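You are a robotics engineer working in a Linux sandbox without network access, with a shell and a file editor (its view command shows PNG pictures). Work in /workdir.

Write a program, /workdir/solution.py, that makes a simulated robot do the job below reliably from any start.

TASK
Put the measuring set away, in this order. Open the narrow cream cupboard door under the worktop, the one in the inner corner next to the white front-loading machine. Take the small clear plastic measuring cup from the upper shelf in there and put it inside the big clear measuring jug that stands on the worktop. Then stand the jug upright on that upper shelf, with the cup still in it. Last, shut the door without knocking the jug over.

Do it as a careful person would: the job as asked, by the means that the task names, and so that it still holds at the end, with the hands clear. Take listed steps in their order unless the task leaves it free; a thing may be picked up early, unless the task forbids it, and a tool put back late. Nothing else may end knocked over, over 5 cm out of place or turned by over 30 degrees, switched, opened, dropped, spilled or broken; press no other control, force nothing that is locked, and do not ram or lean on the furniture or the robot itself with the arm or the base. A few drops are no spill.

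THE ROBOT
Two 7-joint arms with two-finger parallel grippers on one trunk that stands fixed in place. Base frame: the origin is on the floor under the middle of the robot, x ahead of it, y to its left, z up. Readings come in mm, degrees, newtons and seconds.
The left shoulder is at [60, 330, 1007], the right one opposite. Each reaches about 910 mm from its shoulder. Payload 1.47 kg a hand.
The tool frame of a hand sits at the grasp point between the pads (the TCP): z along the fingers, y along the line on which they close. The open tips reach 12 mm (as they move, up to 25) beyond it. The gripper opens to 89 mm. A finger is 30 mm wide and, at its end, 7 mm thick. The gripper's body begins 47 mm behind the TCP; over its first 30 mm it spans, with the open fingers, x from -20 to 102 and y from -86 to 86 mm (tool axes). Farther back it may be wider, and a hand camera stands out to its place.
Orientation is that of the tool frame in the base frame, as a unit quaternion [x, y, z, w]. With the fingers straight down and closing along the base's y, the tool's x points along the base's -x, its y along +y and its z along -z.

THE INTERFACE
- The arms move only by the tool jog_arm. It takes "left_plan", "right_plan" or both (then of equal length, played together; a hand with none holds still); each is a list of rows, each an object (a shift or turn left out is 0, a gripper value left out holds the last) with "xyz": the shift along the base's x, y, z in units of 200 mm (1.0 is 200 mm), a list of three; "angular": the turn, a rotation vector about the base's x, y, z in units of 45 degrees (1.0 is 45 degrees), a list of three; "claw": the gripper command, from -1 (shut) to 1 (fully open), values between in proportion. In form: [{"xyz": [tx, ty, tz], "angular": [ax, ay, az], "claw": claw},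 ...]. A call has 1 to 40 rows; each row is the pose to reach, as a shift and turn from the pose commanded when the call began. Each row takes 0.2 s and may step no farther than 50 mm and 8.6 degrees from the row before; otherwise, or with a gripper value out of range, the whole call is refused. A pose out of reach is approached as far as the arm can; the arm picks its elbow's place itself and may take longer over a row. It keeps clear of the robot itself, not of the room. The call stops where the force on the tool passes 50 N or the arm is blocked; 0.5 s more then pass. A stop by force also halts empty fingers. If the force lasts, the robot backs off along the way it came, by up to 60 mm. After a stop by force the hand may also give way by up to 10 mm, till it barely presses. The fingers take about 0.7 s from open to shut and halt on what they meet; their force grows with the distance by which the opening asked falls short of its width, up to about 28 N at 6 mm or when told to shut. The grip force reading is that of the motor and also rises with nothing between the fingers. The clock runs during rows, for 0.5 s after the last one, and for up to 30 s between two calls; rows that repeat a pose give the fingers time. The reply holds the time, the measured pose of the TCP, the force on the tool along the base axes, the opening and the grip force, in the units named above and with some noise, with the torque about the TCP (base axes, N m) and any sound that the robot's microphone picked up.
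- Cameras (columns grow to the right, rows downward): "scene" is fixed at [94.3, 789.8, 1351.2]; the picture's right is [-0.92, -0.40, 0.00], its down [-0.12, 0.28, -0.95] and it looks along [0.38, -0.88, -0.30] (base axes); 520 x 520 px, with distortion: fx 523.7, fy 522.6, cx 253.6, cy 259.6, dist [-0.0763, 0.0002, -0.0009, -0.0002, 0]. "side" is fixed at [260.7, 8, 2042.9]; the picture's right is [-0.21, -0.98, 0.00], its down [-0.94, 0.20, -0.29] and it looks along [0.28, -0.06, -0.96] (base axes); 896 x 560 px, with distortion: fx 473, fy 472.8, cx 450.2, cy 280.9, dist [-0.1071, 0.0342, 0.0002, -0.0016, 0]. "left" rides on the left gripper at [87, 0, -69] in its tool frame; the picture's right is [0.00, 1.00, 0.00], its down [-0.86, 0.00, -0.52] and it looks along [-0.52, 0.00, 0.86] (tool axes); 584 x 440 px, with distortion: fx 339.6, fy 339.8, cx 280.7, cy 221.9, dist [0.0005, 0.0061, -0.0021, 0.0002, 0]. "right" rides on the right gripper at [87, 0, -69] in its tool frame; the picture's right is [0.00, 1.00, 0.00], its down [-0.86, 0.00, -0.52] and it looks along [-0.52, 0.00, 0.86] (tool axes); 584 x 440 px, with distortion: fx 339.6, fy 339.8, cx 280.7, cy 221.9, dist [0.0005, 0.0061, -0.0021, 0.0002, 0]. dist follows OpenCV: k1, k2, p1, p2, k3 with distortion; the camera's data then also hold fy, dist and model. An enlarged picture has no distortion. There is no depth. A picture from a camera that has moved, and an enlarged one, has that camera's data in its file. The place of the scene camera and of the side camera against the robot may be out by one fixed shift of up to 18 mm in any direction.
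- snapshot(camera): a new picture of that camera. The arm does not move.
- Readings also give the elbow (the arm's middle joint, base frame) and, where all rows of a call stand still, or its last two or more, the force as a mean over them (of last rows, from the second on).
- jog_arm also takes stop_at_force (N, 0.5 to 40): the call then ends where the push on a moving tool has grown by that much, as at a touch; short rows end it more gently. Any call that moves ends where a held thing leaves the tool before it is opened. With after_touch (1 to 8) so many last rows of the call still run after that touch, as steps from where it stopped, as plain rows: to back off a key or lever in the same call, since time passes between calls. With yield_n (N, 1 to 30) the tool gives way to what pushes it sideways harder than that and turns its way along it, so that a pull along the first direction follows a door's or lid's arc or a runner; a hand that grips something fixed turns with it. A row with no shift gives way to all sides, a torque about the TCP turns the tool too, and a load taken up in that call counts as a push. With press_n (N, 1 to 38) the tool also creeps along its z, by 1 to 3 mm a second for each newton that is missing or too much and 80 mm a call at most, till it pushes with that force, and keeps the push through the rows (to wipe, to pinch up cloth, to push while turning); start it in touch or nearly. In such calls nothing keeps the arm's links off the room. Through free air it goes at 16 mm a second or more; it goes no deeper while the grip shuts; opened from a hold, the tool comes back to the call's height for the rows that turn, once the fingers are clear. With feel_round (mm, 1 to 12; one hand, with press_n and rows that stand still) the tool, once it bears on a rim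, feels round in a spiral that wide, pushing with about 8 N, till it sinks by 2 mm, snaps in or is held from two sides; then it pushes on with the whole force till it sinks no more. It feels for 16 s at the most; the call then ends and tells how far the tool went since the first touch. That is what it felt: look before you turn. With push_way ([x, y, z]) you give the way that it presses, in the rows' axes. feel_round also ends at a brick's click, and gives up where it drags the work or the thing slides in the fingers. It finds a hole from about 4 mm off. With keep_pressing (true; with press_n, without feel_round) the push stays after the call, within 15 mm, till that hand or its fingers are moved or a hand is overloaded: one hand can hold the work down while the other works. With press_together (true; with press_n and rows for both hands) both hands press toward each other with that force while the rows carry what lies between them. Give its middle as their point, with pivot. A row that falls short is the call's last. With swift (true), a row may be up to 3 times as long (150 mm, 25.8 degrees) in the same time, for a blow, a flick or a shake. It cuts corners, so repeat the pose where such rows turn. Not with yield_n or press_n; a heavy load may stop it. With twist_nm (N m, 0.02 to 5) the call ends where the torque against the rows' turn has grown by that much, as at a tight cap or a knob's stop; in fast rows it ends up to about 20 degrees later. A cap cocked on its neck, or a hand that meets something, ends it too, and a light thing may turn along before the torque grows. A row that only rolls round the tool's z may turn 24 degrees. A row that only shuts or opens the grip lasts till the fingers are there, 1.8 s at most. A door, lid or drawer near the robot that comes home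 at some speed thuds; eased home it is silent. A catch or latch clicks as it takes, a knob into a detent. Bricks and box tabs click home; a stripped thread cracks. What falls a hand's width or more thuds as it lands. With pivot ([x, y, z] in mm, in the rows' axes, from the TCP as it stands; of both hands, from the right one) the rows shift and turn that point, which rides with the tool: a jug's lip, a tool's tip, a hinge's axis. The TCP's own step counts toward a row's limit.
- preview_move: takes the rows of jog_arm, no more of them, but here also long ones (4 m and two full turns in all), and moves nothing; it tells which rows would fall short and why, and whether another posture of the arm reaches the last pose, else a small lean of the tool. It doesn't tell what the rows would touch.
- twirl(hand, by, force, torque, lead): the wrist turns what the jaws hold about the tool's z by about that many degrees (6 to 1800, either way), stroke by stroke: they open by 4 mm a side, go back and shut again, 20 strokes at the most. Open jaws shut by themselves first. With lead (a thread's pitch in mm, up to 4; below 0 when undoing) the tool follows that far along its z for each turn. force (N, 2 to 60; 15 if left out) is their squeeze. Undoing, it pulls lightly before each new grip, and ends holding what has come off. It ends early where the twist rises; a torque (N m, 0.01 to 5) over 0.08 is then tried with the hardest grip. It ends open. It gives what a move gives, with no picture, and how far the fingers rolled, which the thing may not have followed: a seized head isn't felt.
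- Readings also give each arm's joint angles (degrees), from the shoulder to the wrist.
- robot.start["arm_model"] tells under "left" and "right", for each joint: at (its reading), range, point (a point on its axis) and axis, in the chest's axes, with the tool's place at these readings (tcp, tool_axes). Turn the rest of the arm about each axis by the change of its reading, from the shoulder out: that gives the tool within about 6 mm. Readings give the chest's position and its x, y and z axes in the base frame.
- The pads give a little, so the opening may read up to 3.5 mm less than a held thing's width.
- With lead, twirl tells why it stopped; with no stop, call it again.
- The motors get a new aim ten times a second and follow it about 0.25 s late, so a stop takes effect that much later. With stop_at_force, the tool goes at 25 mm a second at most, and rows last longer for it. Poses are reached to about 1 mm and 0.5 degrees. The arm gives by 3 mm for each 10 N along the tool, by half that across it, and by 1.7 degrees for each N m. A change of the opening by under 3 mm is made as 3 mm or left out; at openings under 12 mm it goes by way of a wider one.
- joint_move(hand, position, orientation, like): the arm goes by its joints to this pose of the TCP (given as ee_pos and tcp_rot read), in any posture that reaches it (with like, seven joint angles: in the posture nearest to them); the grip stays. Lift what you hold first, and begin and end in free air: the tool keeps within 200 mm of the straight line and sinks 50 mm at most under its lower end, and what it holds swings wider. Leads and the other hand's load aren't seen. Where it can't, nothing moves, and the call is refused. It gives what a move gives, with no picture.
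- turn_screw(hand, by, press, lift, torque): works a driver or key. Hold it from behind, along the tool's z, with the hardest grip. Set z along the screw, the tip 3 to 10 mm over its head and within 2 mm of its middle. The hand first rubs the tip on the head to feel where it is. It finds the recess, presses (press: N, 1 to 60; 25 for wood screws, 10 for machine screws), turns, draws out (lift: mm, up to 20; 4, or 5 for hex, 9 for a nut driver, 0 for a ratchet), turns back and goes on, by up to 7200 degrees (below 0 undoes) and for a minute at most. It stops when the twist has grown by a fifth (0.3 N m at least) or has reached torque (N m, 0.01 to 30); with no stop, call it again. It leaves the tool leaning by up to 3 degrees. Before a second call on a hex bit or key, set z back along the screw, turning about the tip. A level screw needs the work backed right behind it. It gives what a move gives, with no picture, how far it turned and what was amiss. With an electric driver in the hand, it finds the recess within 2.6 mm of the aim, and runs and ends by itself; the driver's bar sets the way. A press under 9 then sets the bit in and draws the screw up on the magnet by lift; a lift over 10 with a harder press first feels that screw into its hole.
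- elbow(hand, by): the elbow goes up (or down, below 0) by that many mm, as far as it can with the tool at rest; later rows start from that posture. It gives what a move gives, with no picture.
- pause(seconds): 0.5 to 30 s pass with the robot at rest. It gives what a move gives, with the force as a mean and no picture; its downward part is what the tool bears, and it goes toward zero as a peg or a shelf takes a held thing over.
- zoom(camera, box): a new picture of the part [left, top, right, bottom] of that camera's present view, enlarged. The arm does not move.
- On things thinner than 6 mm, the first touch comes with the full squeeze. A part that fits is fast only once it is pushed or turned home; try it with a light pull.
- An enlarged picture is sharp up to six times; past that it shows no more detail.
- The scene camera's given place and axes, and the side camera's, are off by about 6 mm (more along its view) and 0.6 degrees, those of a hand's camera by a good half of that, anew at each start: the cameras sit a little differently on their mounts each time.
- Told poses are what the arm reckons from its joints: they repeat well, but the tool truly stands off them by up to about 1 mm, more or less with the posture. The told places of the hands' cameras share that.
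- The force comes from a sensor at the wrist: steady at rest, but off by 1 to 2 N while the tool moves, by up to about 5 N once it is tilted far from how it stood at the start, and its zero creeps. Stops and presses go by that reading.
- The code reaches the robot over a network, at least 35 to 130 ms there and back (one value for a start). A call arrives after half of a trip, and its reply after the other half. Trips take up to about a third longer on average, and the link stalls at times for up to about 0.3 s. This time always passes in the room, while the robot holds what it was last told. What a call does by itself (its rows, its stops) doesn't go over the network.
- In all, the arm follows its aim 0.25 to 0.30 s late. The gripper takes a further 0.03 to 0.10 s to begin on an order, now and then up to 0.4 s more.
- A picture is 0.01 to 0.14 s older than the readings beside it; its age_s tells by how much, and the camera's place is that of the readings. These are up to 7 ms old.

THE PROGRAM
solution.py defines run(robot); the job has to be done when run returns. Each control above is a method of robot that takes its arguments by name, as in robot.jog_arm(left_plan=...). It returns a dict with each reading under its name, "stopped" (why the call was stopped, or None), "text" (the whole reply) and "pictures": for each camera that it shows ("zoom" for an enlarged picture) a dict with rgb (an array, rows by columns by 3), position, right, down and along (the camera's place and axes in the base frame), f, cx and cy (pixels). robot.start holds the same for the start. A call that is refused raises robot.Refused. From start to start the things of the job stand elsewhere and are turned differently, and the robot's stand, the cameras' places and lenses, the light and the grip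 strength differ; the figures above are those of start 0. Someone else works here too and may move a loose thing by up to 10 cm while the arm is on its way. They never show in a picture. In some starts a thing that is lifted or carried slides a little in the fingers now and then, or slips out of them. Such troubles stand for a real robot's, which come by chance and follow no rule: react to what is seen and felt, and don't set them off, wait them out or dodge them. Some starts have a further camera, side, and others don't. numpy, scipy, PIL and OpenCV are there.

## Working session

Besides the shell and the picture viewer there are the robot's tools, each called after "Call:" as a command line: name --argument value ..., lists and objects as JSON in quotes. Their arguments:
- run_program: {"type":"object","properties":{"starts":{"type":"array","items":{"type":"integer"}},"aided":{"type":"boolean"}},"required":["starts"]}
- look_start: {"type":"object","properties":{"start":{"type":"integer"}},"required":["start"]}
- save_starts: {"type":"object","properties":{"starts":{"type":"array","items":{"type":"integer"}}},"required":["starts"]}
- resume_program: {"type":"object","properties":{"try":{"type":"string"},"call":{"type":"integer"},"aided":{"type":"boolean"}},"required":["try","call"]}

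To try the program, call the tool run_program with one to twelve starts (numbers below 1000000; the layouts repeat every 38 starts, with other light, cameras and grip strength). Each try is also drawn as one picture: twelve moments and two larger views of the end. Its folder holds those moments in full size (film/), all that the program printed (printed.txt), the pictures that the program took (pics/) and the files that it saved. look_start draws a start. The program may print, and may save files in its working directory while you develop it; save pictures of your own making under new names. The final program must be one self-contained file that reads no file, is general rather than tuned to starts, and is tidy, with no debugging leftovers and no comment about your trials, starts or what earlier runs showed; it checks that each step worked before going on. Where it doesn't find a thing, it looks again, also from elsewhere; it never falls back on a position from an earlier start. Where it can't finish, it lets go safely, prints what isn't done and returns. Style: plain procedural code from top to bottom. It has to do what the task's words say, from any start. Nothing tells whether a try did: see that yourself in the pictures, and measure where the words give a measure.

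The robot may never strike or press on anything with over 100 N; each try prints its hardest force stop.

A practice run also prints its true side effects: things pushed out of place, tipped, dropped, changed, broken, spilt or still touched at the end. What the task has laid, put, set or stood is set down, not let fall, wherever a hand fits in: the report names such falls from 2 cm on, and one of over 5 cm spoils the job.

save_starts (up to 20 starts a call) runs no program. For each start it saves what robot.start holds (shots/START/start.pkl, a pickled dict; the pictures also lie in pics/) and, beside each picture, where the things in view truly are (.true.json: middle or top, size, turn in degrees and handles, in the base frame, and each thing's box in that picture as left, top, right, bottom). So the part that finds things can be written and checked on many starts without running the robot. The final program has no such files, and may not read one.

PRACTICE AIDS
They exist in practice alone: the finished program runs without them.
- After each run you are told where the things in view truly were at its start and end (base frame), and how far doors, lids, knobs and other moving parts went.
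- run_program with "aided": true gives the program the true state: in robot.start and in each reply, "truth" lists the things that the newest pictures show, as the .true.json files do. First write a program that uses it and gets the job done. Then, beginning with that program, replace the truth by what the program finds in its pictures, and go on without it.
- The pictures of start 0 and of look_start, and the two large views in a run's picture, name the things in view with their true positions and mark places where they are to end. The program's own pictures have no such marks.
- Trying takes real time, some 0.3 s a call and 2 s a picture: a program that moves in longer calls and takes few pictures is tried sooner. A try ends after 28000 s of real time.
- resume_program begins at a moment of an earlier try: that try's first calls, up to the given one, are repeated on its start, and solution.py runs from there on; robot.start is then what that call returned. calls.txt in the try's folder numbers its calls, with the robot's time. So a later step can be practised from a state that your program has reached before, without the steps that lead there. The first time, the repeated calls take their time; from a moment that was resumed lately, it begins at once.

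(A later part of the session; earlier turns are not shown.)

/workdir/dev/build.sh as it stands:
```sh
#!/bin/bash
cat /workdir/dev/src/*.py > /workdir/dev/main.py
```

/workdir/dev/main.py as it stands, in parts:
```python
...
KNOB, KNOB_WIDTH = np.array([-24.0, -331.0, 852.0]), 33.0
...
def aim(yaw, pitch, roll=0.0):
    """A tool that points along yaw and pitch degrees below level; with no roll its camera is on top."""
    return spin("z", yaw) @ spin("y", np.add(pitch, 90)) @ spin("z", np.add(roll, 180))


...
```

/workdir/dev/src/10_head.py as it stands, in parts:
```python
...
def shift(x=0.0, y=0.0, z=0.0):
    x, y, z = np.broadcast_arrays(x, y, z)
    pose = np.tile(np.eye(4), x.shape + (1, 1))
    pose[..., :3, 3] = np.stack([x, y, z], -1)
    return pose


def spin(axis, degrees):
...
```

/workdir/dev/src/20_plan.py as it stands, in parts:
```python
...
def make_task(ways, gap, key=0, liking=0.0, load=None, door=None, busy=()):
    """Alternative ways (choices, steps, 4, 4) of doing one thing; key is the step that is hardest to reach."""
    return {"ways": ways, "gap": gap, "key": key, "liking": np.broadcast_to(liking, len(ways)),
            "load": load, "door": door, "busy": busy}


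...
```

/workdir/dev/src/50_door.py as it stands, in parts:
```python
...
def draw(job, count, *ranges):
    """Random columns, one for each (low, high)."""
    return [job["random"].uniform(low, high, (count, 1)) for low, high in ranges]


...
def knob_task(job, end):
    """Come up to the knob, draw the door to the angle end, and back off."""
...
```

```bash
cd /workdir/dev; cat src/10_head.py
```

```text
"""Put the measuring set away: open the corner cupboard, put the small cup into the jug,
stand the jug on the upper shelf and shut the door.

Lengths are in mm, angles in degrees, poses are 4x4 matrices. All work is done in the room frame,
which is found from the pictures: its origin is on the floor under the door's hinge, x points into
the cupboard, y to the left (toward the white machine) and z up.
"""
import cv2
import numpy as np
from scipy import ndimage, optimize
from scipy.spatial.transform import Rotation

SIDES = ("left", "right")

# The furniture.
WORKTOP, WORKTOP_UNDERSIDE, SHELF = 936.0, 896.0, 533.0
WORKTOP_CORNER = np.array([-22.0, 42.0])
DOOR_WIDTH, DOOR_THICKNESS, DOOR_TOP, DOOR_WIDEST = 368.0, 18.0, 892.0, 70.0
KNOB, KNOB_WIDTH = np.array([-24.0, -331.0, 852.0]), 33.0
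FURNITURE = [
    ((-22, -1095, 896), (690, 700, 936)),       # worktop over the cupboard
    ((-2500, 42, 0), (0, 700, 945)),            # worktop over the machines
    ((-1300, -15, 0), (0, 700, 860)),           # machines with their controls
    ((-1300, -55, 220), (-100, 700, 720)),      # their doors
    ((-2500, 320, 1380), (300, 700, 2400)),     # wall cupboards
    ((-2500, 400, 0), (700, 900, 2400)),        # wall and what stands along it
    ((-2, -1070, 0), (600, -369, 900)),         # next cupboard
    ((-42, -830, 832), (0, -770, 872)),         # its knob
    ((19, -400, 0), (600, -351, 900)),          # right wall of the corner cupboard
    ((19, -18, 0), (600, 700, 900)),            # left wall
    ((19, -400, 875), (600, 0, 900)),           # top rail
    ((63, -400, 0), (600, 0, 533)),             # upper shelf
]
DOOR = [((0, -DOOR_WIDTH, 170), (DOOR_THICKNESS, 0, DOOR_TOP)), ((-38, -348, 835), (0, -314, 869))]

# The loose things, in frames at the middle of their feet; the jug's x points to its handle.
CUP_HEIGHT, CUP_FOOT, CUP_RIM = 75.0, 17.5, 22.5
JUG_HEIGHT, JUG_FOOT, JUG_RIM, JUG_FLOOR = 145.0, 52.0, 60.0, 6.0
POSTS = {"cup": [(0, 24, 75)], "jug": [(0, 62, 145), (-45, 28, 145), (85, 18, 135)], "plant": [(0, 110, 230)]}
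LOADS = {"cup": [(0, 0, 35, 24), (0, 0, 62, 25)],
         "jug": [(0, 0, 78, 60), (0, 0, 125, 62), (-50, 0, 135, 24), (88, 0, 115, 18), (90, 0, 45, 18)]}

# The robot: boxes in the base frame, rows of balls (link, from, to, radius) on the upright arm,
# measured from its shoulder, and balls (x, y, z, radius) in the tool frame.
TRUNK = [((-145, -480, 675), (172, 480, 740)), ((-90, -90, 0), (90, 90, 700)),
         ((-140, -30, 700), (-80, 30, 1600)), ((-150, -100, 1520), (0, 100, 1635))]
ARM = [(0, (0, 0, -110), (0, 0, 0), 48), (0, (0, 50, 0), (0, 50, 0), 50),
       (1, (0, 75, 0), (0, 75, 100), 50), (1, (0, 38, 145), (0, 38, 145), 48), (1, (0, 0, 125), (0, 0, 200), 47),
       (2, (25, 10, 245), (52, 20, 293), 47), (2, (52, -25, 293), (52, -25, 293), 47),
       (3, (52, -65, 293), (0, -55, 375), 45), (3, (-10, -25, 415), (-10, -25, 415), 43),
       (3, (-25, 0, 405), (-25, 0, 500), 42),
       (4, (-25, -20, 535), (-25, -52, 595), 36),
       (5, (-25, -45, 635), (-25, 25, 635), 41), (5, (-62, 10, 655), (-62, 10, 655), 42),
       (5, (-101, 0, 625), (-101, 0, 720), 41)]
HAND = [(0, 14, -130, 40), (0, -14, -130, 40), (0, 24, -98, 33), (0, -24, -98, 33), (0, 32, -68, 24),
        (0, -32, -68, 24), (0, 0, -68, 24), (-36, 0, -108, 27), (94, 0, -81, 22), (62, 0, -105, 14)]
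ARM_BALLS = np.array([(link, *centre, radius) for link, a, b, radius in ARM
                      for centre in np.linspace(a, b, 1 + int(np.ceil(np.linalg.norm(np.subtract(a, b)) / radius)))])
WIDE_OPEN = 89.0

# Margins of a planned motion: the least that is accepted, and what counts as ample.
LEAST, AMPLE = 10.0, 30.0


# ---------------------------------------------------------------- poses

def shift(x=0.0, y=0.0, z=0.0):
    x, y, z = np.broadcast_arrays(x, y, z)
    pose = np.tile(np.eye(4), x.shape + (1, 1))
    pose[..., :3, 3] = np.stack([x, y, z], -1)
    return pose


def spin(axis, degrees):
    i, j = {"x": (1, 2), "y": (2, 0), "z": (0, 1)}[axis]
    angle = np.radians(degrees)
    pose = np.tile(np.eye(4), np.shape(angle) + (1, 1))
    pose[..., i, i] = pose[..., j, j] = np.cos(angle)
    pose[..., j, i] = np.sin(angle)
    pose[..., i, j] = -np.sin(angle)
    return pose


def aim(yaw, pitch, roll=0.0):
    """A tool that points along yaw and pitch degrees below level; with no roll its camera is on top."""
    return spin("z", yaw) @ spin("y", np.add(pitch, 90)) @ spin("z", np.add(roll, 180))


def apply(pose, points):
    return points @ np.swapaxes(pose[..., :3, :3], -1, -2) + pose[..., None, :3, 3]


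def difference(a, b):
    """The shift and the rotation vector that lead from pose a to pose b."""
    turn = b[..., :3, :3] @ np.swapaxes(a[..., :3, :3], -1, -2)
    vector = Rotation.from_matrix(turn.reshape(-1, 3, 3)).as_rotvec(degrees=True)
    return b[..., :3, 3] - a[..., :3, 3], vector.reshape(turn.shape[:-1])


def between(a, b, step=25.0, turn_step=5.0):
    """Poses on the straight way from a (left out) to b."""
    move, turn = difference(a, b)
    count = max(1, int(np.ceil(max(np.linalg.norm(move) / step, np.linalg.norm(turn) / turn_step))))
    part = np.arange(1, count + 1)[:, None] / count
    poses = shift(*(a[:3, 3] + part * move).T)
    poses[:, :3, :3] = Rotation.from_rotvec(part * turn, degrees=True).as_matrix() @ a[:3, :3]
    return poses


# ---------------------------------------------------------------- kinematics

def upright_arm(start, side):
    """The arm's joint axes and tool pose in the base frame with all joints at zero."""
    model = start["arm_model"][side]
    points = np.array(model["point"]) + start["chest position"]
    axes = np.array(model["axis"]) / np.linalg.norm(model["axis"], axis=1)[:, None]
    tool = shift(*np.add(model["tcp"], start["chest position"]))
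    tool[:3, :3] = Rotation.from_matrix(np.transpose(model["tool_axes"])).as_matrix()
    for i in range(7):
        back = np.eye(4)
        back[:3, :3] = Rotation.from_rotvec(-axes[i] * model["at"][i], degrees=True).as_matrix()
        back = shift(*points[i]) @ back @ shift(*-points[i])
        points[i:], axes[i:], tool = apply(back, points[i:]), axes[i:] @ back[:3, :3].T, back @ tool
    return {"points": points, "axes": axes, "tool": tool, "balls": ARM_BALLS[:, 1:4] + points[0],
            "range": np.transpose(model["range"])}


def set_room(job, room):
    """Take the room frame's pose in the base frame, and express both arms in the room frame."""
    base = np.linalg.inv(room)
    job["room"], job["base"], job["arms"] = room, base, {}
    for side in SIDES:
        arm = upright_arm(job["start"], side)
        job["arms"][side] = {"points": apply(base, arm["points"]), "axes": arm["axes"] @ base[:3, :3].T,
                             "tool": base @ arm["tool"], "balls": apply(base, arm["balls"]), "range": arm["range"]}


def link_frames(arm, joints):
    """For many postures at once: each link's turn, and where its joint's point has gone."""
    sines, cosines = np.sin(np.radians(joints)), np.cos(np.radians(joints))
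    turn = np.tile(np.eye(3), (len(joints), 1))
    point = np.tile(arm["points"][0], len(joints))
    turns, points = [], []
    for i, (x, y, z) in enumerate(arm["axes"]):
        point = point + turn @ (arm["points"][i] - arm["points"][max(i - 1, 0)])
        cross = np.array([[0, -z, y], [z, 0, -x], [-y, x, 0]])
        once = turn @ cross
        turn = turn + sines[:, i].repeat(3)[:, None] * once + (1 - cosines[:, i]).repeat(3)[:, None] * (once @ cross)
        turns.append(turn)
        points.append(point)
    return turns, points


def forward(arm, joints):
    """Tool poses and Jacobians (lengths in units of 300 mm) of many postures."""
    turns, points = link_frames(arm, joints)
    pose = shift(*(points[6] + turns[6] @ (arm["tool"][:3, 3] - arm["points"][6])).reshape(-1, 3).T)
    pose[:, :3, :3] = (turns[6] @ arm["tool"][:3, :3]).reshape(-1, 3, 3)
    axes = np.stack([turn @ axis for turn, axis in zip(turns, arm["axes"])], -1).reshape(-1, 3, 7)
    levers = (pose[:, :3, 3:] - np.stack(points, -1).reshape(-1, 3, 7)) / 300
    return pose, np.concatenate([np.cross(axes, levers, axis=1), axes], 1)


def least_motion(jacobian, error, damping=1e-4):
    """The smallest joint motion that takes up the error, and how far the posture is from a singular one."""
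    transposed = np.swapaxes(jacobian, 1, 2)
    inverse = np.linalg.inv(jacobian @ transposed + np.reshape(damping, (-1, 1, 1)) * np.eye(6))
    return np.degrees(transposed @ (inverse @ error[..., None]))[..., 0], np.einsum("nii->n", inverse) ** -0.5


def solve(arm, joints, poses):
    """Postures that reach the poses, searched from the given ones, and which of them got there."""
    for _ in range(22):
        reached, jacobian = forward(arm, joints)
        move, turn = difference(reached, poses)
        error = np.hstack([move / 300, np.radians(turn)])
        size = np.linalg.norm(error, axis=1)
        change = least_motion(jacobian, error, 1e-4 + 0.02 * size ** 2)[0]
        change *= 35 / np.maximum(35, np.abs(change).max(1, keepdims=True))
        joints = np.clip(joints + change, arm["range"][0] + 6, arm["range"][1] - 6)
    return joints, size < 3e-3


def follow(arm, joints, ways):
    """The postures that jog_arm goes through along ways of tool poses, and their distance from singular."""
    joints = np.broadcast_to(joints, (len(ways), 7))
    postures, eases = [], []
    for poses in np.swapaxes(ways, 0, 1):
        for _ in range(2):
            reached, jacobian = forward(arm, joints)
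            turn = poses[:, :3, :3] @ np.swapaxes(reached[:, :3, :3], 1, 2)
            turn = (turn - np.swapaxes(turn, 1, 2))[:, [2, 0, 1], [1, 2, 0]] / 2
            error = np.hstack([(poses[:, :3, 3] - reached[:, :3, 3]) / 300, turn])
            change, ease = least_motion(jacobian, error)
            joints = joints + change.clip(-25, 25)
        postures.append(joints)
        eases.append(ease - np.maximum(np.linalg.norm(error, axis=1) - 0.05, 0))
    return np.stack(postures, 1), np.stack(eases, 1)


def elbow_height(arm, joints):
    return link_frames(arm, joints)[1][3][2::3]


def swing(arm, joints, amounts, steps=5):
    """The postures gone through as the elbow is raised (or lowered) by so many degrees of joint motion."""
    poses = forward(arm, joints)[0][:, None]
    postures, eases = [], []
    for _ in range(steps):
        free = np.linalg.svd(forward(arm, joints)[1])[2][:, -1]
        free *= np.sign(elbow_height(arm, joints + free) - elbow_height(arm, joints))[:, None]
        ahead = joints + free * amounts[:, None] / steps
        steep = elbow_height(arm, ahead + free) - elbow_height(arm, ahead) > 0.5
        steep &= elbow_height(arm, joints + free) - elbow_height(arm, joints) > 0.5
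        posture, ease = follow(arm, np.where(steep[:, None], ahead, joints), poses)
        joints = posture[:, 0]
        postures.append(joints)
        eases.append(ease[:, 0])
    return np.stack(postures, 1), np.stack(eases, 1)
```

```bash
cd /workdir/dev; cat src/20_plan.py
```

```text
# ---------------------------------------------------------------- clearance

def tip_reach(gap):
    """How far the finger tips stand beyond the TCP at this opening."""
    return 25 - 13 * (gap / WIDE_OPEN) ** 2


def finger_balls(gap):
    tip = tip_reach(gap)
    return [(x, sign * (gap / 2 + out), tip - back, radius) for sign in (1, -1) for x, out, back, radius in
            ((8, 3, 7, 7), (-8, 3, 7, 7), (0, 3, 28, 14), (0, 12, 55, 15), (0, 28, 80, 15))]


def body_balls(arm, joints, riding):
    """Centres (3, postures, balls) and radii of the arm's balls and of those that ride with the tool."""
    turns, points = link_frames(arm, joints)
    parts = [(turns[i] @ (arm["balls"][ARM_BALLS[:, 0] == i] - arm["points"][i]).T + points[i][:, None])
             for i in range(6)]
    local = np.swapaxes(apply(arm["tool"], riding[..., :3]) - arm["points"][6], -1, -2)
    parts.append((turns[6].reshape(-1, 3, 3) @ local).reshape(3 * len(joints), -1) + points[6][:, None])
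    centres = np.hstack(parts).reshape(len(joints), 3, -1).transpose(1, 0, 2)
    radii = np.concatenate([ARM_BALLS[:, 4], riding.reshape(-1, *riding.shape[-2:])[0, :, 3]])
    return np.ascontiguousarray(centres, np.float32), radii.astype(np.float32)


def box_distance(centres, boxes):
    nearest = np.float32(1e4)
    for low, high in boxes:
        x, y, z = (np.abs(c - (a + b) / 2) - (b - a) / 2 for c, a, b in zip(centres, low, high))
        outside = np.sqrt(np.maximum(x, 0) ** 2 + np.maximum(y, 0) ** 2 + np.maximum(z, 0) ** 2)
        nearest = np.minimum(nearest, outside + np.minimum(np.maximum(np.maximum(x, y), z), 0))
    return nearest


def thing_distance(centres, name, pose):
    nearest = np.float32(1e4)
    for along, radius, height in POSTS[name]:
        x, y, z = apply(pose, np.array([[along, 0, height / 2]]))[0].tolist()
        out = np.sqrt((centres[0] - x) ** 2 + (centres[1] - y) ** 2) - radius
        over = np.abs(centres[2] - z) - height / 2
        outside = np.sqrt(np.maximum(out, 0) ** 2 + np.maximum(over, 0) ** 2)
        nearest = np.minimum(nearest, outside + np.minimum(np.maximum(out, over), 0))
    return nearest


def ball_distance(a, a_radii, b, b_radii):
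    squares = (a * a).sum(0)[:, :, None] + (b * b).sum(0)[:, None] - 2 * a.transpose(1, 2, 0) @ b.transpose(1, 0, 2)
    return ((np.sqrt(np.maximum(squares, 0)) - b_radii).min(2) - a_radii).min(1)


def margins(job, side, postures, eases, gap, load=None, door=None, busy=()):
    """How much room each posture (ways, steps) has: to the room, the robot, its limits and singularities.

    The hand's way is known better than the arm's, so its distances count more. The hand may touch the
    things that it is busy with; the door only with its fingers.
    """
    arm, other = job["arms"][side], SIDES[side == "left"]
    joints = postures.reshape(-1, 7)
    riding = np.array(HAND + finger_balls(gap))
    hand, fingers, held = len(ARM_BALLS), len(ARM_BALLS) + len(HAND), len(ARM_BALLS) + len(riding)
    if load is not None:
        load = np.broadcast_to(load, (len(postures),) + load.shape[-2:]).repeat(postures.shape[1], 0)
        riding = np.concatenate([np.broadcast_to(riding, (len(joints),) + riding.shape), load], 1)
    centres, radii = body_balls(arm, joints, riding)

    angle = np.radians(np.broadcast_to(job["door"] if door is None else door, postures.shape[:2]))
    sine, cosine = (f(angle).reshape(-1, 1).astype(np.float32) for f in (np.sin, np.cos))
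    x, y, z = centres
    room = box_distance((cosine * x - sine * y, sine * x + cosine * y, z), DOOR)
    if "door" in busy:
        room[:, fingers:held] = 1e4
    room = np.minimum(room, box_distance(centres, FURNITURE + job["unseen"]))
    for name, pose in job["things"].items():
        count = hand if name in busy else len(radii)
        room[:, :count] = np.minimum(room[:, :count], thing_distance(centres[:, :, :count], name, pose))
    room -= radii
    if busy:
        room[:, hand:] *= 2
        room[:, fingers:held] *= 2

    link = np.concatenate([ARM_BALLS[:, 0], np.full(len(radii) - hand, 6)])
    frame = job["room"].astype(np.float32)
    in_base = np.tensordot(frame[:3, :3], centres[:, :, link > 0], 1) + frame[:3, 3, None, None]
    resting = body_balls(job["arms"][other], job["resting"][other][None], np.array(HAND + finger_balls(WIDE_OPEN)))
    outer, inner, middle = link >= 5, link <= 1, (link == 2) | (link == 3)
    least = np.min([
        room[:, link > 0].min(1),
        (box_distance(in_base, TRUNK) - radii[link > 0]).min(1) - 10,
        ball_distance(centres[:, :, link > 1][:, :, ::2], radii[link > 1][::2], resting[0][:, :, ::2], resting[1][::2]) - 45,
        ball_distance(centres[:, :, outer], radii[outer], centres[:, :, inner], radii[inner]) - 10,
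        ball_distance(centres[:, :, hand:], radii[hand:], centres[:, :, middle], radii[middle]) - 5,
        3 * (np.minimum(joints - arm["range"][0], arm["range"][1] - joints).min(1) - 4),
        400 * (eases.ravel() - 0.08)], 0)
    return least.reshape(postures.shape[:2])


# ---------------------------------------------------------------- planning

def make_task(ways, gap, key=0, liking=0.0, load=None, door=None, busy=()):
    """Alternative ways (choices, steps, 4, 4) of doing one thing; key is the step that is hardest to reach."""
    return {"ways": ways, "gap": gap, "key": key, "liking": np.broadcast_to(liking, len(ways)),
            "load": load, "door": door, "busy": busy}


def task_margins(job, side, task, choices, joints):
    """The least margin along each chosen way when it is begun in the given posture."""
    postures, eases = follow(job["arms"][side], joints, task["ways"][choices])
    load = None if task["load"] is None else task["load"][choices]
    return margins(job, side, postures, eases, task["gap"], load, task["door"], task["busy"]).min(1)


def options(job, side, task, tries=3000):
    """Choices that this arm can carry out, each with a posture to begin in and its margin."""
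    arm, key = job["arms"][side], task["key"]
    near = np.linalg.norm(task["ways"][:, key, :3, 3] - arm["points"][0], axis=1) < 908
    if not near.any():
        return np.zeros(0, int), np.zeros((0, 7)), np.zeros(0)
    choices = np.resize(job["random"].permutation(np.flatnonzero(near)), tries)
    joints, solved = solve(arm, job["random"].uniform(*arm["range"], (tries, 7)), task["ways"][choices, key])
    choices, joints, room = choices[solved], joints[solved], np.zeros(0)
    if len(choices):
        load = None if task["load"] is None else task["load"][choices]
        door = None if task["door"] is None else task["door"][key]
        room = margins(job, side, joints[:, None], np.ones(len(joints)), task["gap"], load, door, task["busy"])[:, 0]
        choices, joints, room = choices[room > LEAST], joints[room > LEAST], room[room > LEAST]
    if len(choices):
        joints = follow(arm, joints, task["ways"][choices, key::-1])[0][:, -1]
        room = task_margins(job, side, task, choices, joints)
    return choices[room > LEAST], joints[room > LEAST], room[room > LEAST]


def keep_upright(poses, up):
    """Tip the poses so that the direction up (tool frame) points straight up."""
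    now = poses[:, :3, :3] @ up
    axis = np.cross(now, [0, 0, 1])
    axis *= (np.arccos(now[:, 2].clip(-1, 1)) / (np.linalg.norm(axis, axis=1) + 1e-9))[:, None]
    poses[:, :3, :3] = Rotation.from_rotvec(axis).as_matrix() @ poses[:, :3, :3]


def free_margins(job, side, postures, eases):
    """Margins of travel from the present posture, with what the hand holds, allowing for the gaps between steps."""
    load = None if job["held"] is None else load_balls(*job["held"])
    room = margins(job, side, postures, eases, job["travel gap"], load)
    strides = np.abs(np.diff(postures, axis=1, prepend=postures[:, :1])) @ [4, 4, 3, 3, 1.5, 1.5, 0.7]
    leaving = np.maximum(AMPLE - room[:, :1], 0) * np.maximum(1 - strides.cumsum(1) / 150, 0)
    return room + leaving - np.maximum(strides - 25, 0) / 2, strides.sum(1)


def load_balls(name, grasp):
    """The balls of a thing in the tool frame; grasp is the tool's pose in the thing's frame."""
    balls = np.array(LOADS[name], float)
    centres = apply(np.linalg.inv(grasp), balls[:, :3])
    return np.concatenate([centres, np.broadcast_to(balls[:, 3:], centres.shape[:-1] + (1,))], -1)


def try_routes(job, side, task, choices, goals, shapes):
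    """Play through routes to the goal postures: swing the elbow, follow a curve, swing it again, do the task."""
    arm, count = job["arms"][side], len(goals)
    first, first_ease = swing(arm, np.tile(joints_of(job, side), (count, 1)), shapes[:, 14])
    part = (0.5 - 0.5 * np.cos(np.linspace(0.2, np.pi, 40)))[:, None]
    begin, end = first[:, -1:], goals[:, None]
    curve = begin + part * (end - begin)
    curve += 4 * part * (1 - part) * ((1 - part) * shapes[:, None, :7] + part * shapes[:, None, 7:14])
    poses = forward(arm, curve.reshape(-1, 7))[0]
    if job["held"] is not None:
        keep_upright(poses, job["held"][1][2, :3])
    poses = poses.reshape(count, -1, 4, 4)
    middle, middle_ease = follow(arm, first[:, -1], poses)
    last, last_ease = swing(arm, middle[:, -1], shapes[:, 15])
    postures = np.concatenate([first, middle, last], 1)
    room, length = free_margins(job, side, postures, np.hstack([first_ease, middle_ease, last_ease]))
    at_work = task_margins(job, side, task, choices, last[:, -1])
    least = np.minimum(room.min(1), at_work)
    score = (np.minimum(least, AMPLE) + np.minimum(at_work, AMPLE) + np.minimum(room.min(1), AMPLE + 10) / 2
             + task["liking"][choices] - np.maximum(60 - room, 0).mean(1) / 2 - length / 120)
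    return score, least, poses, postures


def plan_route(job, side, task, choices, goals, room):
    """Breed routes to the beginning of the task; the best one, or None if none has room enough."""
    random, count = job["random"], 80
    far = np.abs(goals - joints_of(job, side)) @ [4, 4, 3, 3, 1.5, 1.5, 0.7]
    merit = 2 * np.minimum(room, AMPLE) + task["liking"][choices] - far / 40
    best, parents, parent_shapes, stale = None, None, None, 0
    for generation in range(30):
        odds = np.exp((merit - merit.max()) / (5 + generation))
        picks = random.choice(len(goals), count, p=odds / odds.sum())
        shapes = random.normal(size=(count, 16)) * random.uniform(0, 50, (count, 1))
        shapes[:, 14:] *= random.random((count, 2)) < 0.5
        if parents is not None:
            heirs = np.arange(60) % len(parents)
            picks[:60], shapes[:60] = parents[heirs], parent_shapes[heirs] + shapes[:60] * 0.4
            shapes[:len(parents)] = parent_shapes
        score, least, poses, postures = try_routes(job, side, task, choices[picks], goals[picks], shapes)
        order = np.argsort(-score)[:8]
        parents, parent_shapes, top = picks[order], shapes[order], order[0]
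        stale = stale + 1 if best is not None and score[top] < best["score"] + 1 else 0
        best = {"score": score[top], "least": least[top], "choice": choices[picks[top]], "poses": poses[top],
                "postures": postures[top]}
        if best["least"] > LEAST and (stale >= 4 or generation >= 2 and best["least"] > min(AMPLE, room.max()) - 4):
            break
    return best if best["least"] > LEAST else None
```

```bash
cd /workdir/dev; cat src/30_move.py; cat src/50_door.py; cat sim.py; cat t2.py
```

```text
# ---------------------------------------------------------------- moving

def joints_of(job, side):
    return np.array(job["reading"][side + "_joint angles"], float)


def gap_of(job, side):
    return job["reading"][side + "_finger_gap"]


def force_on(job, side):
    return job["base"][:3, :3] @ job["reading"][side + "_force"]


def tool_pose(job, side):
    pose = shift(*job["reading"][side + "_ee_pos"])
    pose[:3, :3] = Rotation.from_quat(job["reading"][side + "_tcp_rot"]).as_matrix()
    return job["base"] @ pose


def jog(job, side, poses, **stops):
    """One call of jog_arm through the poses; tells whether it ran to its end."""
    moves, turns = difference(job["room"] @ tool_pose(job, side), job["room"] @ poses)
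    rows = [{"xyz": (move / 200).tolist(), "angular": (turn / 45).tolist()} for move, turn in zip(moves, turns)]
    job["reading"] = job["robot"].jog_arm(**{side + "_plan": rows}, **stops)
    return job["reading"]["stopped"] is None


def glide(job, side, poses, speed=30.0, **stops):
    """Move through the poses at up to speed mm a row, easing in and out; tells whether it got to the end."""
    way = [tool_pose(job, side)]
    for pose in np.reshape(poses, (-1, 4, 4)):
        way.extend(between(way[-1], pose, 1.0, 0.2))
    rows, done = [], 0
    while done < len(way) - 1:
        done += int(min(speed, 3 + np.sqrt(20 * done), 2 + np.sqrt(12 * (len(way) - done))))
        rows.append(way[min(done, len(way) - 1)])
    return all(jog(job, side, part, **stops) for part in np.array_split(rows, (len(rows) + 39) // 40))


def set_gap(job, side, gap):
    job["reading"] = job["robot"].jog_arm(**{side + "_plan": [{"claw": float(2 * gap / WIDE_OPEN - 1)}]})
    return gap_of(job, side)


def set_elbow(job, side, posture):
    arm = job["arms"][side]
    for _ in range(3):
        now = joints_of(job, side)
        rise = float(np.diff(elbow_height(arm, np.array([now, posture])))[0])
        if abs(rise) < 3 or np.abs(posture - now).max() < 2.5:
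            return
        job["reading"] = job["robot"].elbow(hand=side, by=rise)


def settle_elbow(job, side, task, choice):
    """Swing the elbow to where the chosen way has the most room; tells whether that is enough."""
    amounts = np.linspace(-80, 80, 41)
    postures, eases = swing(job["arms"][side], np.tile(joints_of(job, side), (len(amounts), 1)), amounts)
    room = np.minimum(free_margins(job, side, postures, eases)[0].min(1),
                      task_margins(job, side, task, np.full(len(amounts), choice), postures[:, -1]))
    best = np.argmax(np.minimum(room, AMPLE) - np.abs(amounts) / 10)
    if room[best] > LEAST - 2:
        set_elbow(job, side, postures[best, -1])
    return room[best] > LEAST - 2


def drive(job, side, task, route):
    """Go along a planned route, checking on the way that the rest of it still has room."""
    arm = job["arms"][side]
    if job["held"] is None and abs(gap_of(job, side) - job["travel gap"]) > 4:
        set_gap(job, side, job["travel gap"])
    set_elbow(job, side, route["postures"][4])
    for part in np.array_split(route["poses"], 2):
        if free_margins(job, side, *follow(arm, joints_of(job, side), part[None]))[0].min() < LEAST - 4:
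            return False
        if not glide(job, side, part, 38 if job["held"] is None else 28):
            return False
    move, turn = difference(tool_pose(job, side), route["poses"][-1])
    return np.linalg.norm(move) < 8 and np.linalg.norm(turn) < 3 and settle_elbow(job, side, task, route["choice"])


def still_held(job, side):
    return abs(gap_of(job, side) - job["held gap"]) < max(2.0, 0.3 * job["held gap"])


def reach_with(job, side, task, found=None):
    """Bring one hand to the beginning of one of the task's ways; that choice, or None."""
    job["travel gap"] = task["gap"] if job["held"] is None else job["held gap"]
    for attempt in range(4):
        if job["held"] is not None and not still_held(job, side):
            return None
        if found is None or attempt:
            found = options(job, side, task)
        route = plan_route(job, side, task, *found) if len(found[0]) else None
        if route is None and attempt:
            return None
        if route is not None:
            job["parked"].discard(side)
            arrived = drive(job, side, task, route)
            job["resting"][side] = joints_of(job, side)
            if arrived:
                return route["choice"]
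    return None


def parking_postures(job, side):
    """Folded postures, turned to various sides, and how well each keeps out of the corner."""
    postures = np.array([[turn, lean, 0, bend, 0, 105, roll] for turn in range(-100, 41, 10) for lean in (-35, -20)
                         for bend in (75, 90) for roll in (-130, -70, 0, 70, 130)], float)
    places = forward(job["arms"][side], postures)[0][:, :2, 3]
    return postures, np.minimum(np.linalg.norm(places - [-100, -300], axis=1), 620) / 5 - np.abs(postures[:, 0]) / 10


def park(job, side):
    if side not in job["parked"]:
        postures, liking = parking_postures(job, side)
        ways = forward(job["arms"][side], postures)[0][:, None]
        if reach_with(job, side, make_task(ways, gap_of(job, side), liking=liking)) is not None:
            job["parked"].add(side)


def options_alone(job, side, task, tries=3000):
    """The options that an arm has once the other one is parked."""
    other = SIDES[side == "left"]
    if other in job["parked"]:
        return options(job, side, task, tries)
    postures, liking = parking_postures(job, other)
    return options({**job, "resting": {other: postures[np.argmax(liking)]}}, side, task, tries)


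def reach(job, task):
    """Bring the hand that suits the task best to its beginning; the hand and the choice, or two None."""
    ranked = []
    for side in sorted(SIDES, key=lambda s: s in job["parked"]):
        choices, _, room = found = options_alone(job, side, task)
        if len(choices):
            merit = 2 * np.minimum(room, AMPLE) + task["liking"][choices]
            ranked.append((merit.max() + np.log(len(choices)) - 12 * (side in job["parked"]), side, found))
            if len(job["parked"]) == 1 and merit.max() > 2 * AMPLE + task["liking"].max() - 12:
                break
    for _, side, found in sorted(ranked, key=lambda entry: -entry[0]):
        park(job, SIDES[side == "left"])
        choice = reach_with(job, side, task, found)
        if choice is not None:
            return side, choice
    return None, None


# ---------------------------------------------------------------- the door

def draw(job, count, *ranges):
    """Random columns, one for each (low, high)."""
    return [job["random"].uniform(low, high, (count, 1)) for low, high in ranges]


def widest_door(job):
    """How far the door can open before it comes near the robot's trunk."""
    angles = np.arange(30, DOOR_WIDEST + 1)
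    edge = apply(job["room"] @ spin("z", -angles), np.array([[0, -DOOR_WIDTH, 710], [DOOR_THICKNESS, -DOOR_WIDTH, 710]]))
    clear = np.minimum.accumulate(box_distance(edge.T, TRUNK).min(0)) > 12
    return float(angles[clear].max(initial=30))


def knob_task(job, end):
    """Come up to the knob, draw the door to the angle end, and back off."""
    yaw, pitch, roll = draw(job, 300, (-20, 20), (0, 28), (-180, 180))
    door = np.concatenate([np.full(3, job["door"]), np.linspace(job["door"], end, 7), np.full(2, end)])
    back = np.array([75, 50, 25] + [0] * 7 + [22, 45]) + 14
    ways = spin("z", -door) @ shift(*KNOB) @ aim(yaw, pitch, roll) @ shift(z=-back)
    return make_task(ways, 56, 3, -(np.abs(yaw) + pitch)[:, 0] / 4, door=door, busy=("door",))


def pushing_poses(door, face, radius, height, turn):
    """Poses of shut fingers that just touch the door's outer (face -1) or inner (face 1) side at these angles."""
    local = spin("z", door) @ turn
    tip = tip_reach(0)
    corners = apply(local, np.array([[x, y, z] for x in (-15, 15) for y in (-7, 7) for z in np.linspace(-45, 0, 10)]))
    nearest = np.where(corners[..., 2] + height[..., None] < DOOR_TOP + 3, face * corners[..., 0], 1e3).min(-1)
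    return (spin("z", -door) @ shift(DOOR_THICKNESS * (face > 0) - face * nearest, -radius, height) @ local
            @ shift(z=-tip))


def widen_task(job, end):
    """Dip the fingers behind the top of the door, sweep it to the angle end, and lift them out."""
    yaw, follow_door, pitch, roll, radius = draw(job, 400, (-180, 180), (0, 1), (55, 90), (-180, 180), (270, 335))
    sweep = np.linspace(job["door"] - 5, end, 12)
    hand = np.concatenate([np.full(3, sweep[0]), sweep, np.full(4, end - 3)])
    door = np.maximum(np.maximum.accumulate(hand), job["door"])
    lift = np.array([90, 60, 30] + [0] * 13 + [30, 60, 90])
    turn = aim(yaw - follow_door * (hand - end), pitch, roll)
    ways = shift(z=lift) @ pushing_poses(hand, 1, radius, np.full(1, DOOR_TOP - 24), turn)
    return make_task(ways, 0, 3, pitch[:, 0] / 8, door=door, busy=("door",))


def shut_task(job, end):
    """Dip the fingers before the door, push it to the angle end, and back off."""
    yaw, last_yaw, pitch, last_pitch, roll, radius, drop = draw(
        job, 600, (-90, 90), (-60, 60), (35, 90), (15, 50 if end < 10 else 90), (-180, 180), (200, 275), (40, 90))
    part = np.concatenate([np.zeros(3), np.linspace(0, 1, 16), np.ones(2)])
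    hand = job["door"] + 5 + part * (end - job["door"] - 5) + np.array([0] * 19 + [6, 12])
    door = np.minimum(np.minimum.accumulate(hand), job["door"])
    lift = np.array([90, 60, 30] + [0] * 18)
    turn = aim(yaw + part * (last_yaw - yaw), pitch + part * (last_pitch - pitch), roll)
    height = DOOR_TOP - 26 - part * (drop - 26) * (end < 10)
    ways = shift(z=lift) @ pushing_poses(hand, -1, radius, height, turn)
    liking = radius / 10 - np.abs(last_yaw) / 6 - np.abs(last_yaw - yaw) / 20
    return make_task(ways, 0, 18, liking[:, 0], door=door, busy=("door",))


"""Kinematic stand-in for offline plan tests."""
import pickle,time,numpy as np,vis
import main as M
from scipy.spatial.transform import Rotation as Rot
def room_of(s):
    O,R=vis.kframe(s);X=np.eye(4);X[:3,:3]=R;X[:3,3]=O;return X
def new_job(robot,s):
    st=pickle.load(open(f'/workdir/shots/{s%38}/start.pkl','rb'))
    job={'robot':robot,'start':st,'reading':robot.start,'random':np.random.default_rng(s),'door':0.0,'things':{},'unseen':[],'held':None,'held gap':0,'travel gap':89,'parked':set()}
    job['resting']={h:M.joints_of(job,h) for h in M.SIDES}
    M.set_room(job,room_of(s));return job
class Fake:
    class Refused(Exception): pass
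    def __init__(s,n):
        s.start=pickle.load(open(f'/workdir/shots/{n}/start.pkl','rb'));s.arms={h:M.upright_arm(s.start,h) for h in M.SIDES};s.r=dict(s.start);s.width=0;s.calls=0
    def put(s,h,q):
        X=M.forward(s.arms[h],q[None])[0][0];s.r[h+'_joint angles']=q.tolist();s.r[h+'_ee_pos']=X[:3,3].tolist();s.r[h+'_tcp_rot']=Rot.from_matrix(X[:3,:3]).as_quat().tolist()
    def jog_arm(s,**kw):
        s.r=r=dict(s.r);s.calls+=1;r['stopped']=None
        for h in s.arms:
            if h+'_plan' not in kw: continue
            rows=kw[h+'_plan'];p=np.array(r[h+'_ee_pos']);T=Rot.from_quat(r[h+'_tcp_rot']).as_matrix()
            X=M.shift(*np.array([p+200*np.array(x.get('xyz',[0,0,0])) for x in [{}]+rows]).T);X[:,:3,:3]=[Rot.from_rotvec(45.*np.array(x.get('angular',[0,0,0])),degrees=True).as_matrix()@T for x in [{}]+rows]
            a,b=M.difference(X[:-1],X[1:]);assert len(rows)<=40 and np.linalg.norm(a,axis=1).max()<=50 and np.linalg.norm(b,axis=1).max()<=8.6
            s.put(h,M.follow(s.arms[h],np.array(r[h+'_joint angles']),X[None])[0][0,-1]);r['clock']=round(r['clock']+.2*len(rows)+.6,1)
            if 'claw' in rows[-1]: r[h+'_finger_gap']=max(s.width,(rows[-1]['claw']+1)*44.5)
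        return r
    def elbow(s,hand,by):
        s.r=dict(s.r);a=s.arms[hand];q=np.array(s.r[hand+'_joint angles']);A=np.linspace(-120,120,241);s.calls+=1
        Q=M.swing(a,np.tile(q,(241,1)),A)[0][:,-1];s.put(hand,Q[np.argmin(np.abs(M.elbow_height(a,Q)-M.elbow_height(a,q[None])-by))]);s.r['clock']+=1.1;return s.r
from sim import *
np.set_printoptions(precision=0,suppress=True,linewidth=200)
for s in (0,1,2,6,9,12,13,19,22,24,26,29):
    job=new_job(Fake(s),s);job['unseen']=[((-30,-700,900),(500,150,1170))];W=M.widest_door(job);out=[];t=time.time()
    for name,d,f in (('knob',0,lambda:M.knob_task(job,26)),('widen',26,lambda:M.widen_task(job,W)),('shut',W,lambda:M.shut_task(job,0))):
        job['door']=d;task=f()
        out.append((name,[(len(c),int(r.max(initial=0))) for c,q,r in (M.options_alone(job,h,task) for h in M.SIDES)]))
    print(s,W,out,round(time.time()-t,1))
```

```bash
cd /workdir; cat dev/vis.py dev/ov.py dev/mont.py; python3 dev/mont.py dev/m1.png 2 700 start0/pics/000_scene.png start0/pics/000_side.png start0/pics/000_left.png start0/pics/000_right.png
```

```text
import pickle, json, glob, numpy as np, cv2
def loadpic(path):
    c=json.load(open(path[:-4]+'.json'))
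    for k in ('position','right','down','along'): c[k]=np.array(c[k],float)
    c['rgb']=cv2.imread(path)[:,:,::-1].copy()
    return c
def truth(s):
    T={}
    for f in glob.glob(f'/workdir/shots/{s%38}/pics/*.true.json'):
        for t in json.load(open(f))['things']: T[t['name']]=t
    return T
def rz(a):
    a=np.radians(a);return np.array([[np.cos(a),-np.sin(a),0],[np.sin(a),np.cos(a),0],[0,0,1]])
def kframe(s):
    D=truth(s)['corner cupboard door'];p=np.array(D['pivot']);h=np.array(D['handles'][0])
    a=round((np.degrees(np.arctan2(*(h-p)[1::-1]))+94.15)/5)*5
    return np.array([p[0],p[1],0]),rz(a)
def project(c,P):
    d=np.asarray(P,float)-c['position']; z=d@c['along']; x=d@c['right']/z; y=d@c['down']/z
    if 'dist' in c:
        k1,k2,p1,p2,k3=c['dist']; r=np.minimum(x*x+y*y,2.5); g=1+r*(k1+r*(k2+r*k3))
        x,y=x*g+2*p1*x*y+p2*(r+2*x*x),y*g+p1*(r+2*y*y)+2*p2*x*y
    uv=np.stack([c['f']*x+c['cx'],c.get('fy',c['f'])*y+c['cy']],-1)
    uv[z<1]=-1e4
    return uv
def rays(c,uv):
    uv=np.asarray(uv,float).reshape(-1,2)
    K=np.array([[c['f'],0,c['cx']],[0,c.get('fy',c['f']),c['cy']],[0,0,1]])
    n=cv2.undistortPoints(uv[:,None],K,np.array(c.get('dist',[0,0,0,0,0]),float))[:,0]
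    d=n[:,:1]*c['right']+n[:,1:]*c['down']+c['along']
    return d/np.linalg.norm(d,axis=1)[:,None]
def tok(c,O,R):
    c=dict(c); c['position']=R.T@(c['position']-O)
    for k in ('right','down','along'): c[k]=R.T@c[k]
    return c
def hit(c,uv,axis,val):
    d=rays(c,uv); return c['position']+d*((val-c['position'][axis])/d[:,axis])[:,None]
def ortho(c,axis,val,ha,hr,va,vr,res=1.0,grid=50):
    hs=np.arange(hr[0],hr[1],res*np.sign(hr[1]-hr[0])); vs=np.arange(vr[0],vr[1],res*np.sign(vr[1]-vr[0]))
    P=np.zeros((len(vs),len(hs),3)); P[...,axis]=val; P[...,ha]=hs[None]; P[...,va]=vs[:,None]
    uv=project(c,P).astype(np.float32)
    im=cv2.remap(np.ascontiguousarray(c['rgb'][:,:,::-1]),uv[...,0],uv[...,1],cv2.INTER_LINEAR)
    if grid:
        o=im.copy()
        for g in range(-2000,2000,grid):
            if min(hr)<=g<=max(hr):
                x=int(round(abs(g-hr[0])/res)); cv2.line(o,(x,0),(x,len(vs)),(255,255,0),1)
            if min(vr)<=g<=max(vr):
                y=int(round(abs(g-vr[0])/res)); cv2.line(o,(0,y),(len(hs),y),(255,255,0),1)
        im=cv2.addWeighted(im,0.78,o,0.22,0)
        for g in range(-2000,2000,grid*2):
            if min(hr)<=g<=max(hr): cv2.putText(im,str(g),(int(abs(g-hr[0])/res)+1,12),0,0.4,(0,0,255),1)
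            if min(vr)<=g<=max(vr): cv2.putText(im,str(g),(0,int(abs(g-vr[0])/res)-1),0,0.4,(0,0,255),1)
    return im
def triang(obs):
    A=np.zeros((3,3));b=np.zeros(3)
    for c,uv in obs:
        d=rays(c,uv)[0];M=np.eye(3)-np.outer(d,d);A+=M;b+=M@c['position']
    return np.linalg.solve(A,b)
from vis import *
import kin
def circ(im,c,C,r,col=(0,255,0)):
    for p,rad in zip(C,r):
        d=p-c['position'];D=np.linalg.norm(d)
        if D<rad*1.2 or d@c['along']<20: continue
        d/=D;a=np.cross(d,[0.1,0.2,1]);a/=np.linalg.norm(a);b=np.cross(d,a)
        t=np.linspace(0,2*np.pi,30)[:,None]
        uv=project(c,p+rad*D/np.sqrt(D*D-rad*rad)*(np.cos(t)*a+np.sin(t)*b))
        if np.abs(uv).max()<3000: cv2.polylines(im,[uv.astype(np.int32)],True,col,1)
def box(im,c,lo,hi,col=(0,255,255),O=np.zeros(3),R=np.eye(3)):
    import itertools
    V=np.array(list(itertools.product(*zip(lo,hi))),float)
    for i in range(8):
        for j in range(i):
            if bin(i^j).count('1')==1: line(im,c,np.linspace(V[i],V[j],30)@R.T+O,col)
def line(im,c,P,col=(0,255,255)):
    uv=project(c,P); uv=uv[np.abs(uv).max(1)<2500]
    if len(uv)>1: cv2.polylines(im,[(uv*16).astype(np.int32)],False,col,1,cv2.LINE_AA,4)
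def bgr(c): return np.ascontiguousarray(c['rgb'][:,:,::-1])
import sys, cv2, numpy as np
def mont(files,out,cols,w,labels=None):
    ims=[]
    for i,f in enumerate(files):
        im=cv2.imread(f) if isinstance(f,str) else f
        h=int(im.shape[0]*w/im.shape[1])
        im=cv2.resize(im,(w,h),interpolation=cv2.INTER_AREA)
        if labels: cv2.putText(im,str(labels[i]),(5,18),0,0.6,(0,255,255),2)
        ims.append(im)
    H=max(i.shape[0] for i in ims)
    ims=[np.pad(i,((0,H-i.shape[0]),(0,0),(0,0))) for i in ims]
    while len(ims)%cols: ims.append(np.zeros_like(ims[0]))
    cv2.imwrite(out,np.vstack([np.hstack(ims[i:i+cols]) for i in range(0,len(ims),cols)]))
if __name__=='__main__':
    mont(sys.argv[4:],sys.argv[1],int(sys.argv[2]),int(sys.argv[3]),[f[-28:] for f in sys.argv[4:]])
```

View /workdir/dev/m1.png

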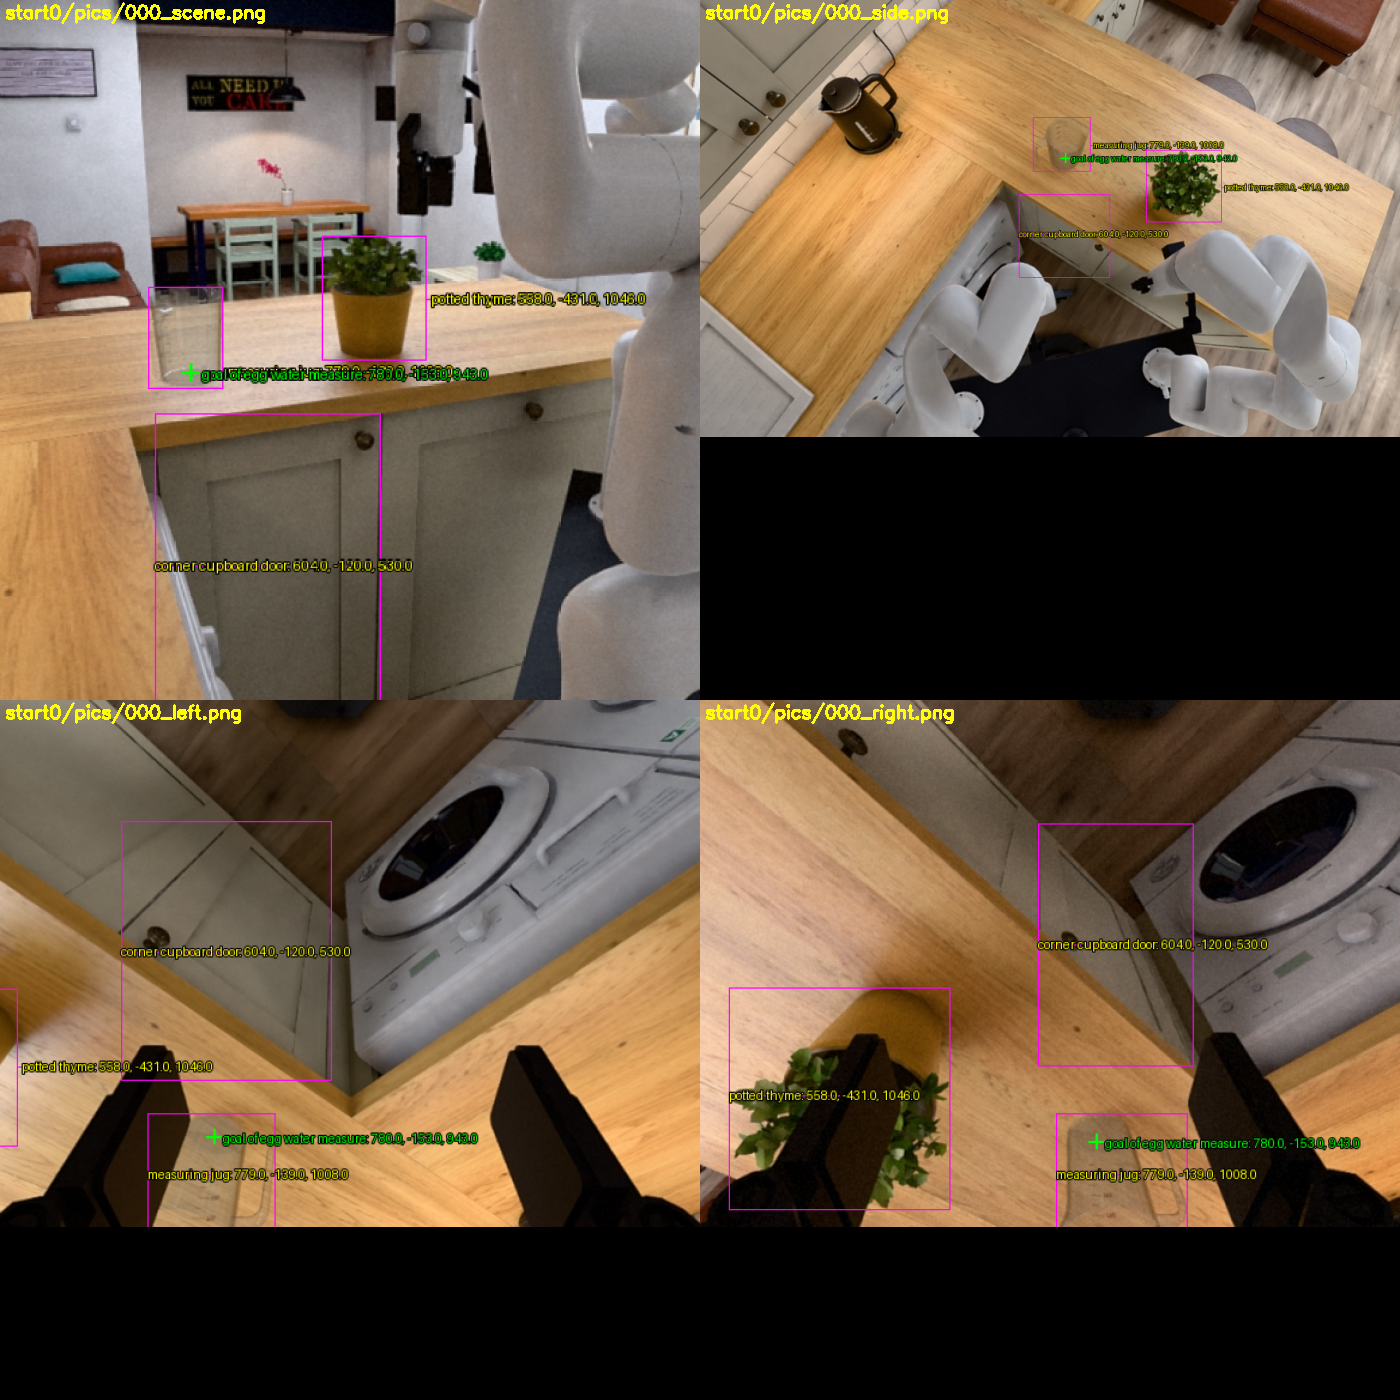

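```bash
cd /workdir/dev; python3 - <<'E'
s=open('src/50_door.py').read()
a=s.index('def knob_task'); b=s.index('def pushing_poses')
s=s[:a]+'''def knob_task(job, end):
    """Come up to the knob, draw the door to the angle end, and back off."""
    around, lean, skew = draw(job, 400, (-180, 180), (-42, 42), (-12, 12))
    door = np.concatenate([np.full(3, job["door"]), np.linspace(job["door"], end, 7), np.full(2, end)])
    back = np.array([66, 44, 22] + [0] * 7 + [18, 36]) + 14
    ways = spin("z", -door) @ shift(*KNOB) @ spin("x", around) @ aim(skew, lean) @ shift(z=-back)
    return make_task(ways, 56, 3, -(np.abs(lean) / 6 + np.abs(skew) / 3)[:, 0], door=door, busy=("door",))


'''+s[b:]
open('src/50_door.py','w').write(s)
E
./build.sh; OMP_NUM_THREADS=1 python3 t2.py
```

```text
0 70.0 [('knob', [(77, 58), (162, 69)]), ('widen', [(55, 48), (44, 50)]), ('shut', [(38, 43), (20, 35)])] 2.0
1 70.0 [('knob', [(53, 60), (146, 79)]), ('widen', [(44, 48), (46, 57)]), ('shut', [(19, 47), (29, 50)])] 1.9
2 70.0 [('knob', [(128, 48), (228, 61)]), ('widen', [(0, 0), (25, 56)]), ('shut', [(3, 18), (1, 11)])] 1.9
6 70.0 [('knob', [(100, 62), (217, 73)]), ('widen', [(57, 58), (51, 56)]), ('shut', [(36, 58), (31, 37)])] 1.9
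9 70.0 [('knob', [(206, 73), (23, 35)]), ('widen', [(76, 52), (0, 0)]), ('shut', [(43, 51), (0, 0)])] 1.8
12 70.0 [('knob', [(144, 63), (102, 58)]), ('widen', [(56, 49), (18, 37)]), ('shut', [(41, 54), (0, 0)])] 1.9
13 70.0 [('knob', [(34, 32), (17, 38)]), ('widen', [(53, 43), (3, 22)]), ('shut', [(19, 28), (0, 0)])] 1.9
19 70.0 [('knob', [(166, 65), (137, 57)]), ('widen', [(81, 55), (31, 49)]), ('shut', [(24, 47), (0, 0)])] 1.9
22 70.0 [('knob', [(102, 57), (244, 77)]), ('widen', [(35, 39), (59, 49)]), ('shut', [(35, 38), (40, 48)])] 1.9
24 70.0 [('knob', [(121, 60), (190, 69)]), ('widen', [(64, 55), (54, 57)]), ('shut', [(33, 40), (0, 0)])] 1.9
26 60.0 [('knob', [(0, 0), (2, 15)]), ('widen', [(15, 25), (0, 0)]), ('shut', [(4, 15), (0, 0)])] 1.7
29 70.0 [('knob', [(79, 53), (142, 63)]), ('widen', [(67, 49), (30, 47)]), ('shut', [(41, 63), (4, 18)])] 1.8
```

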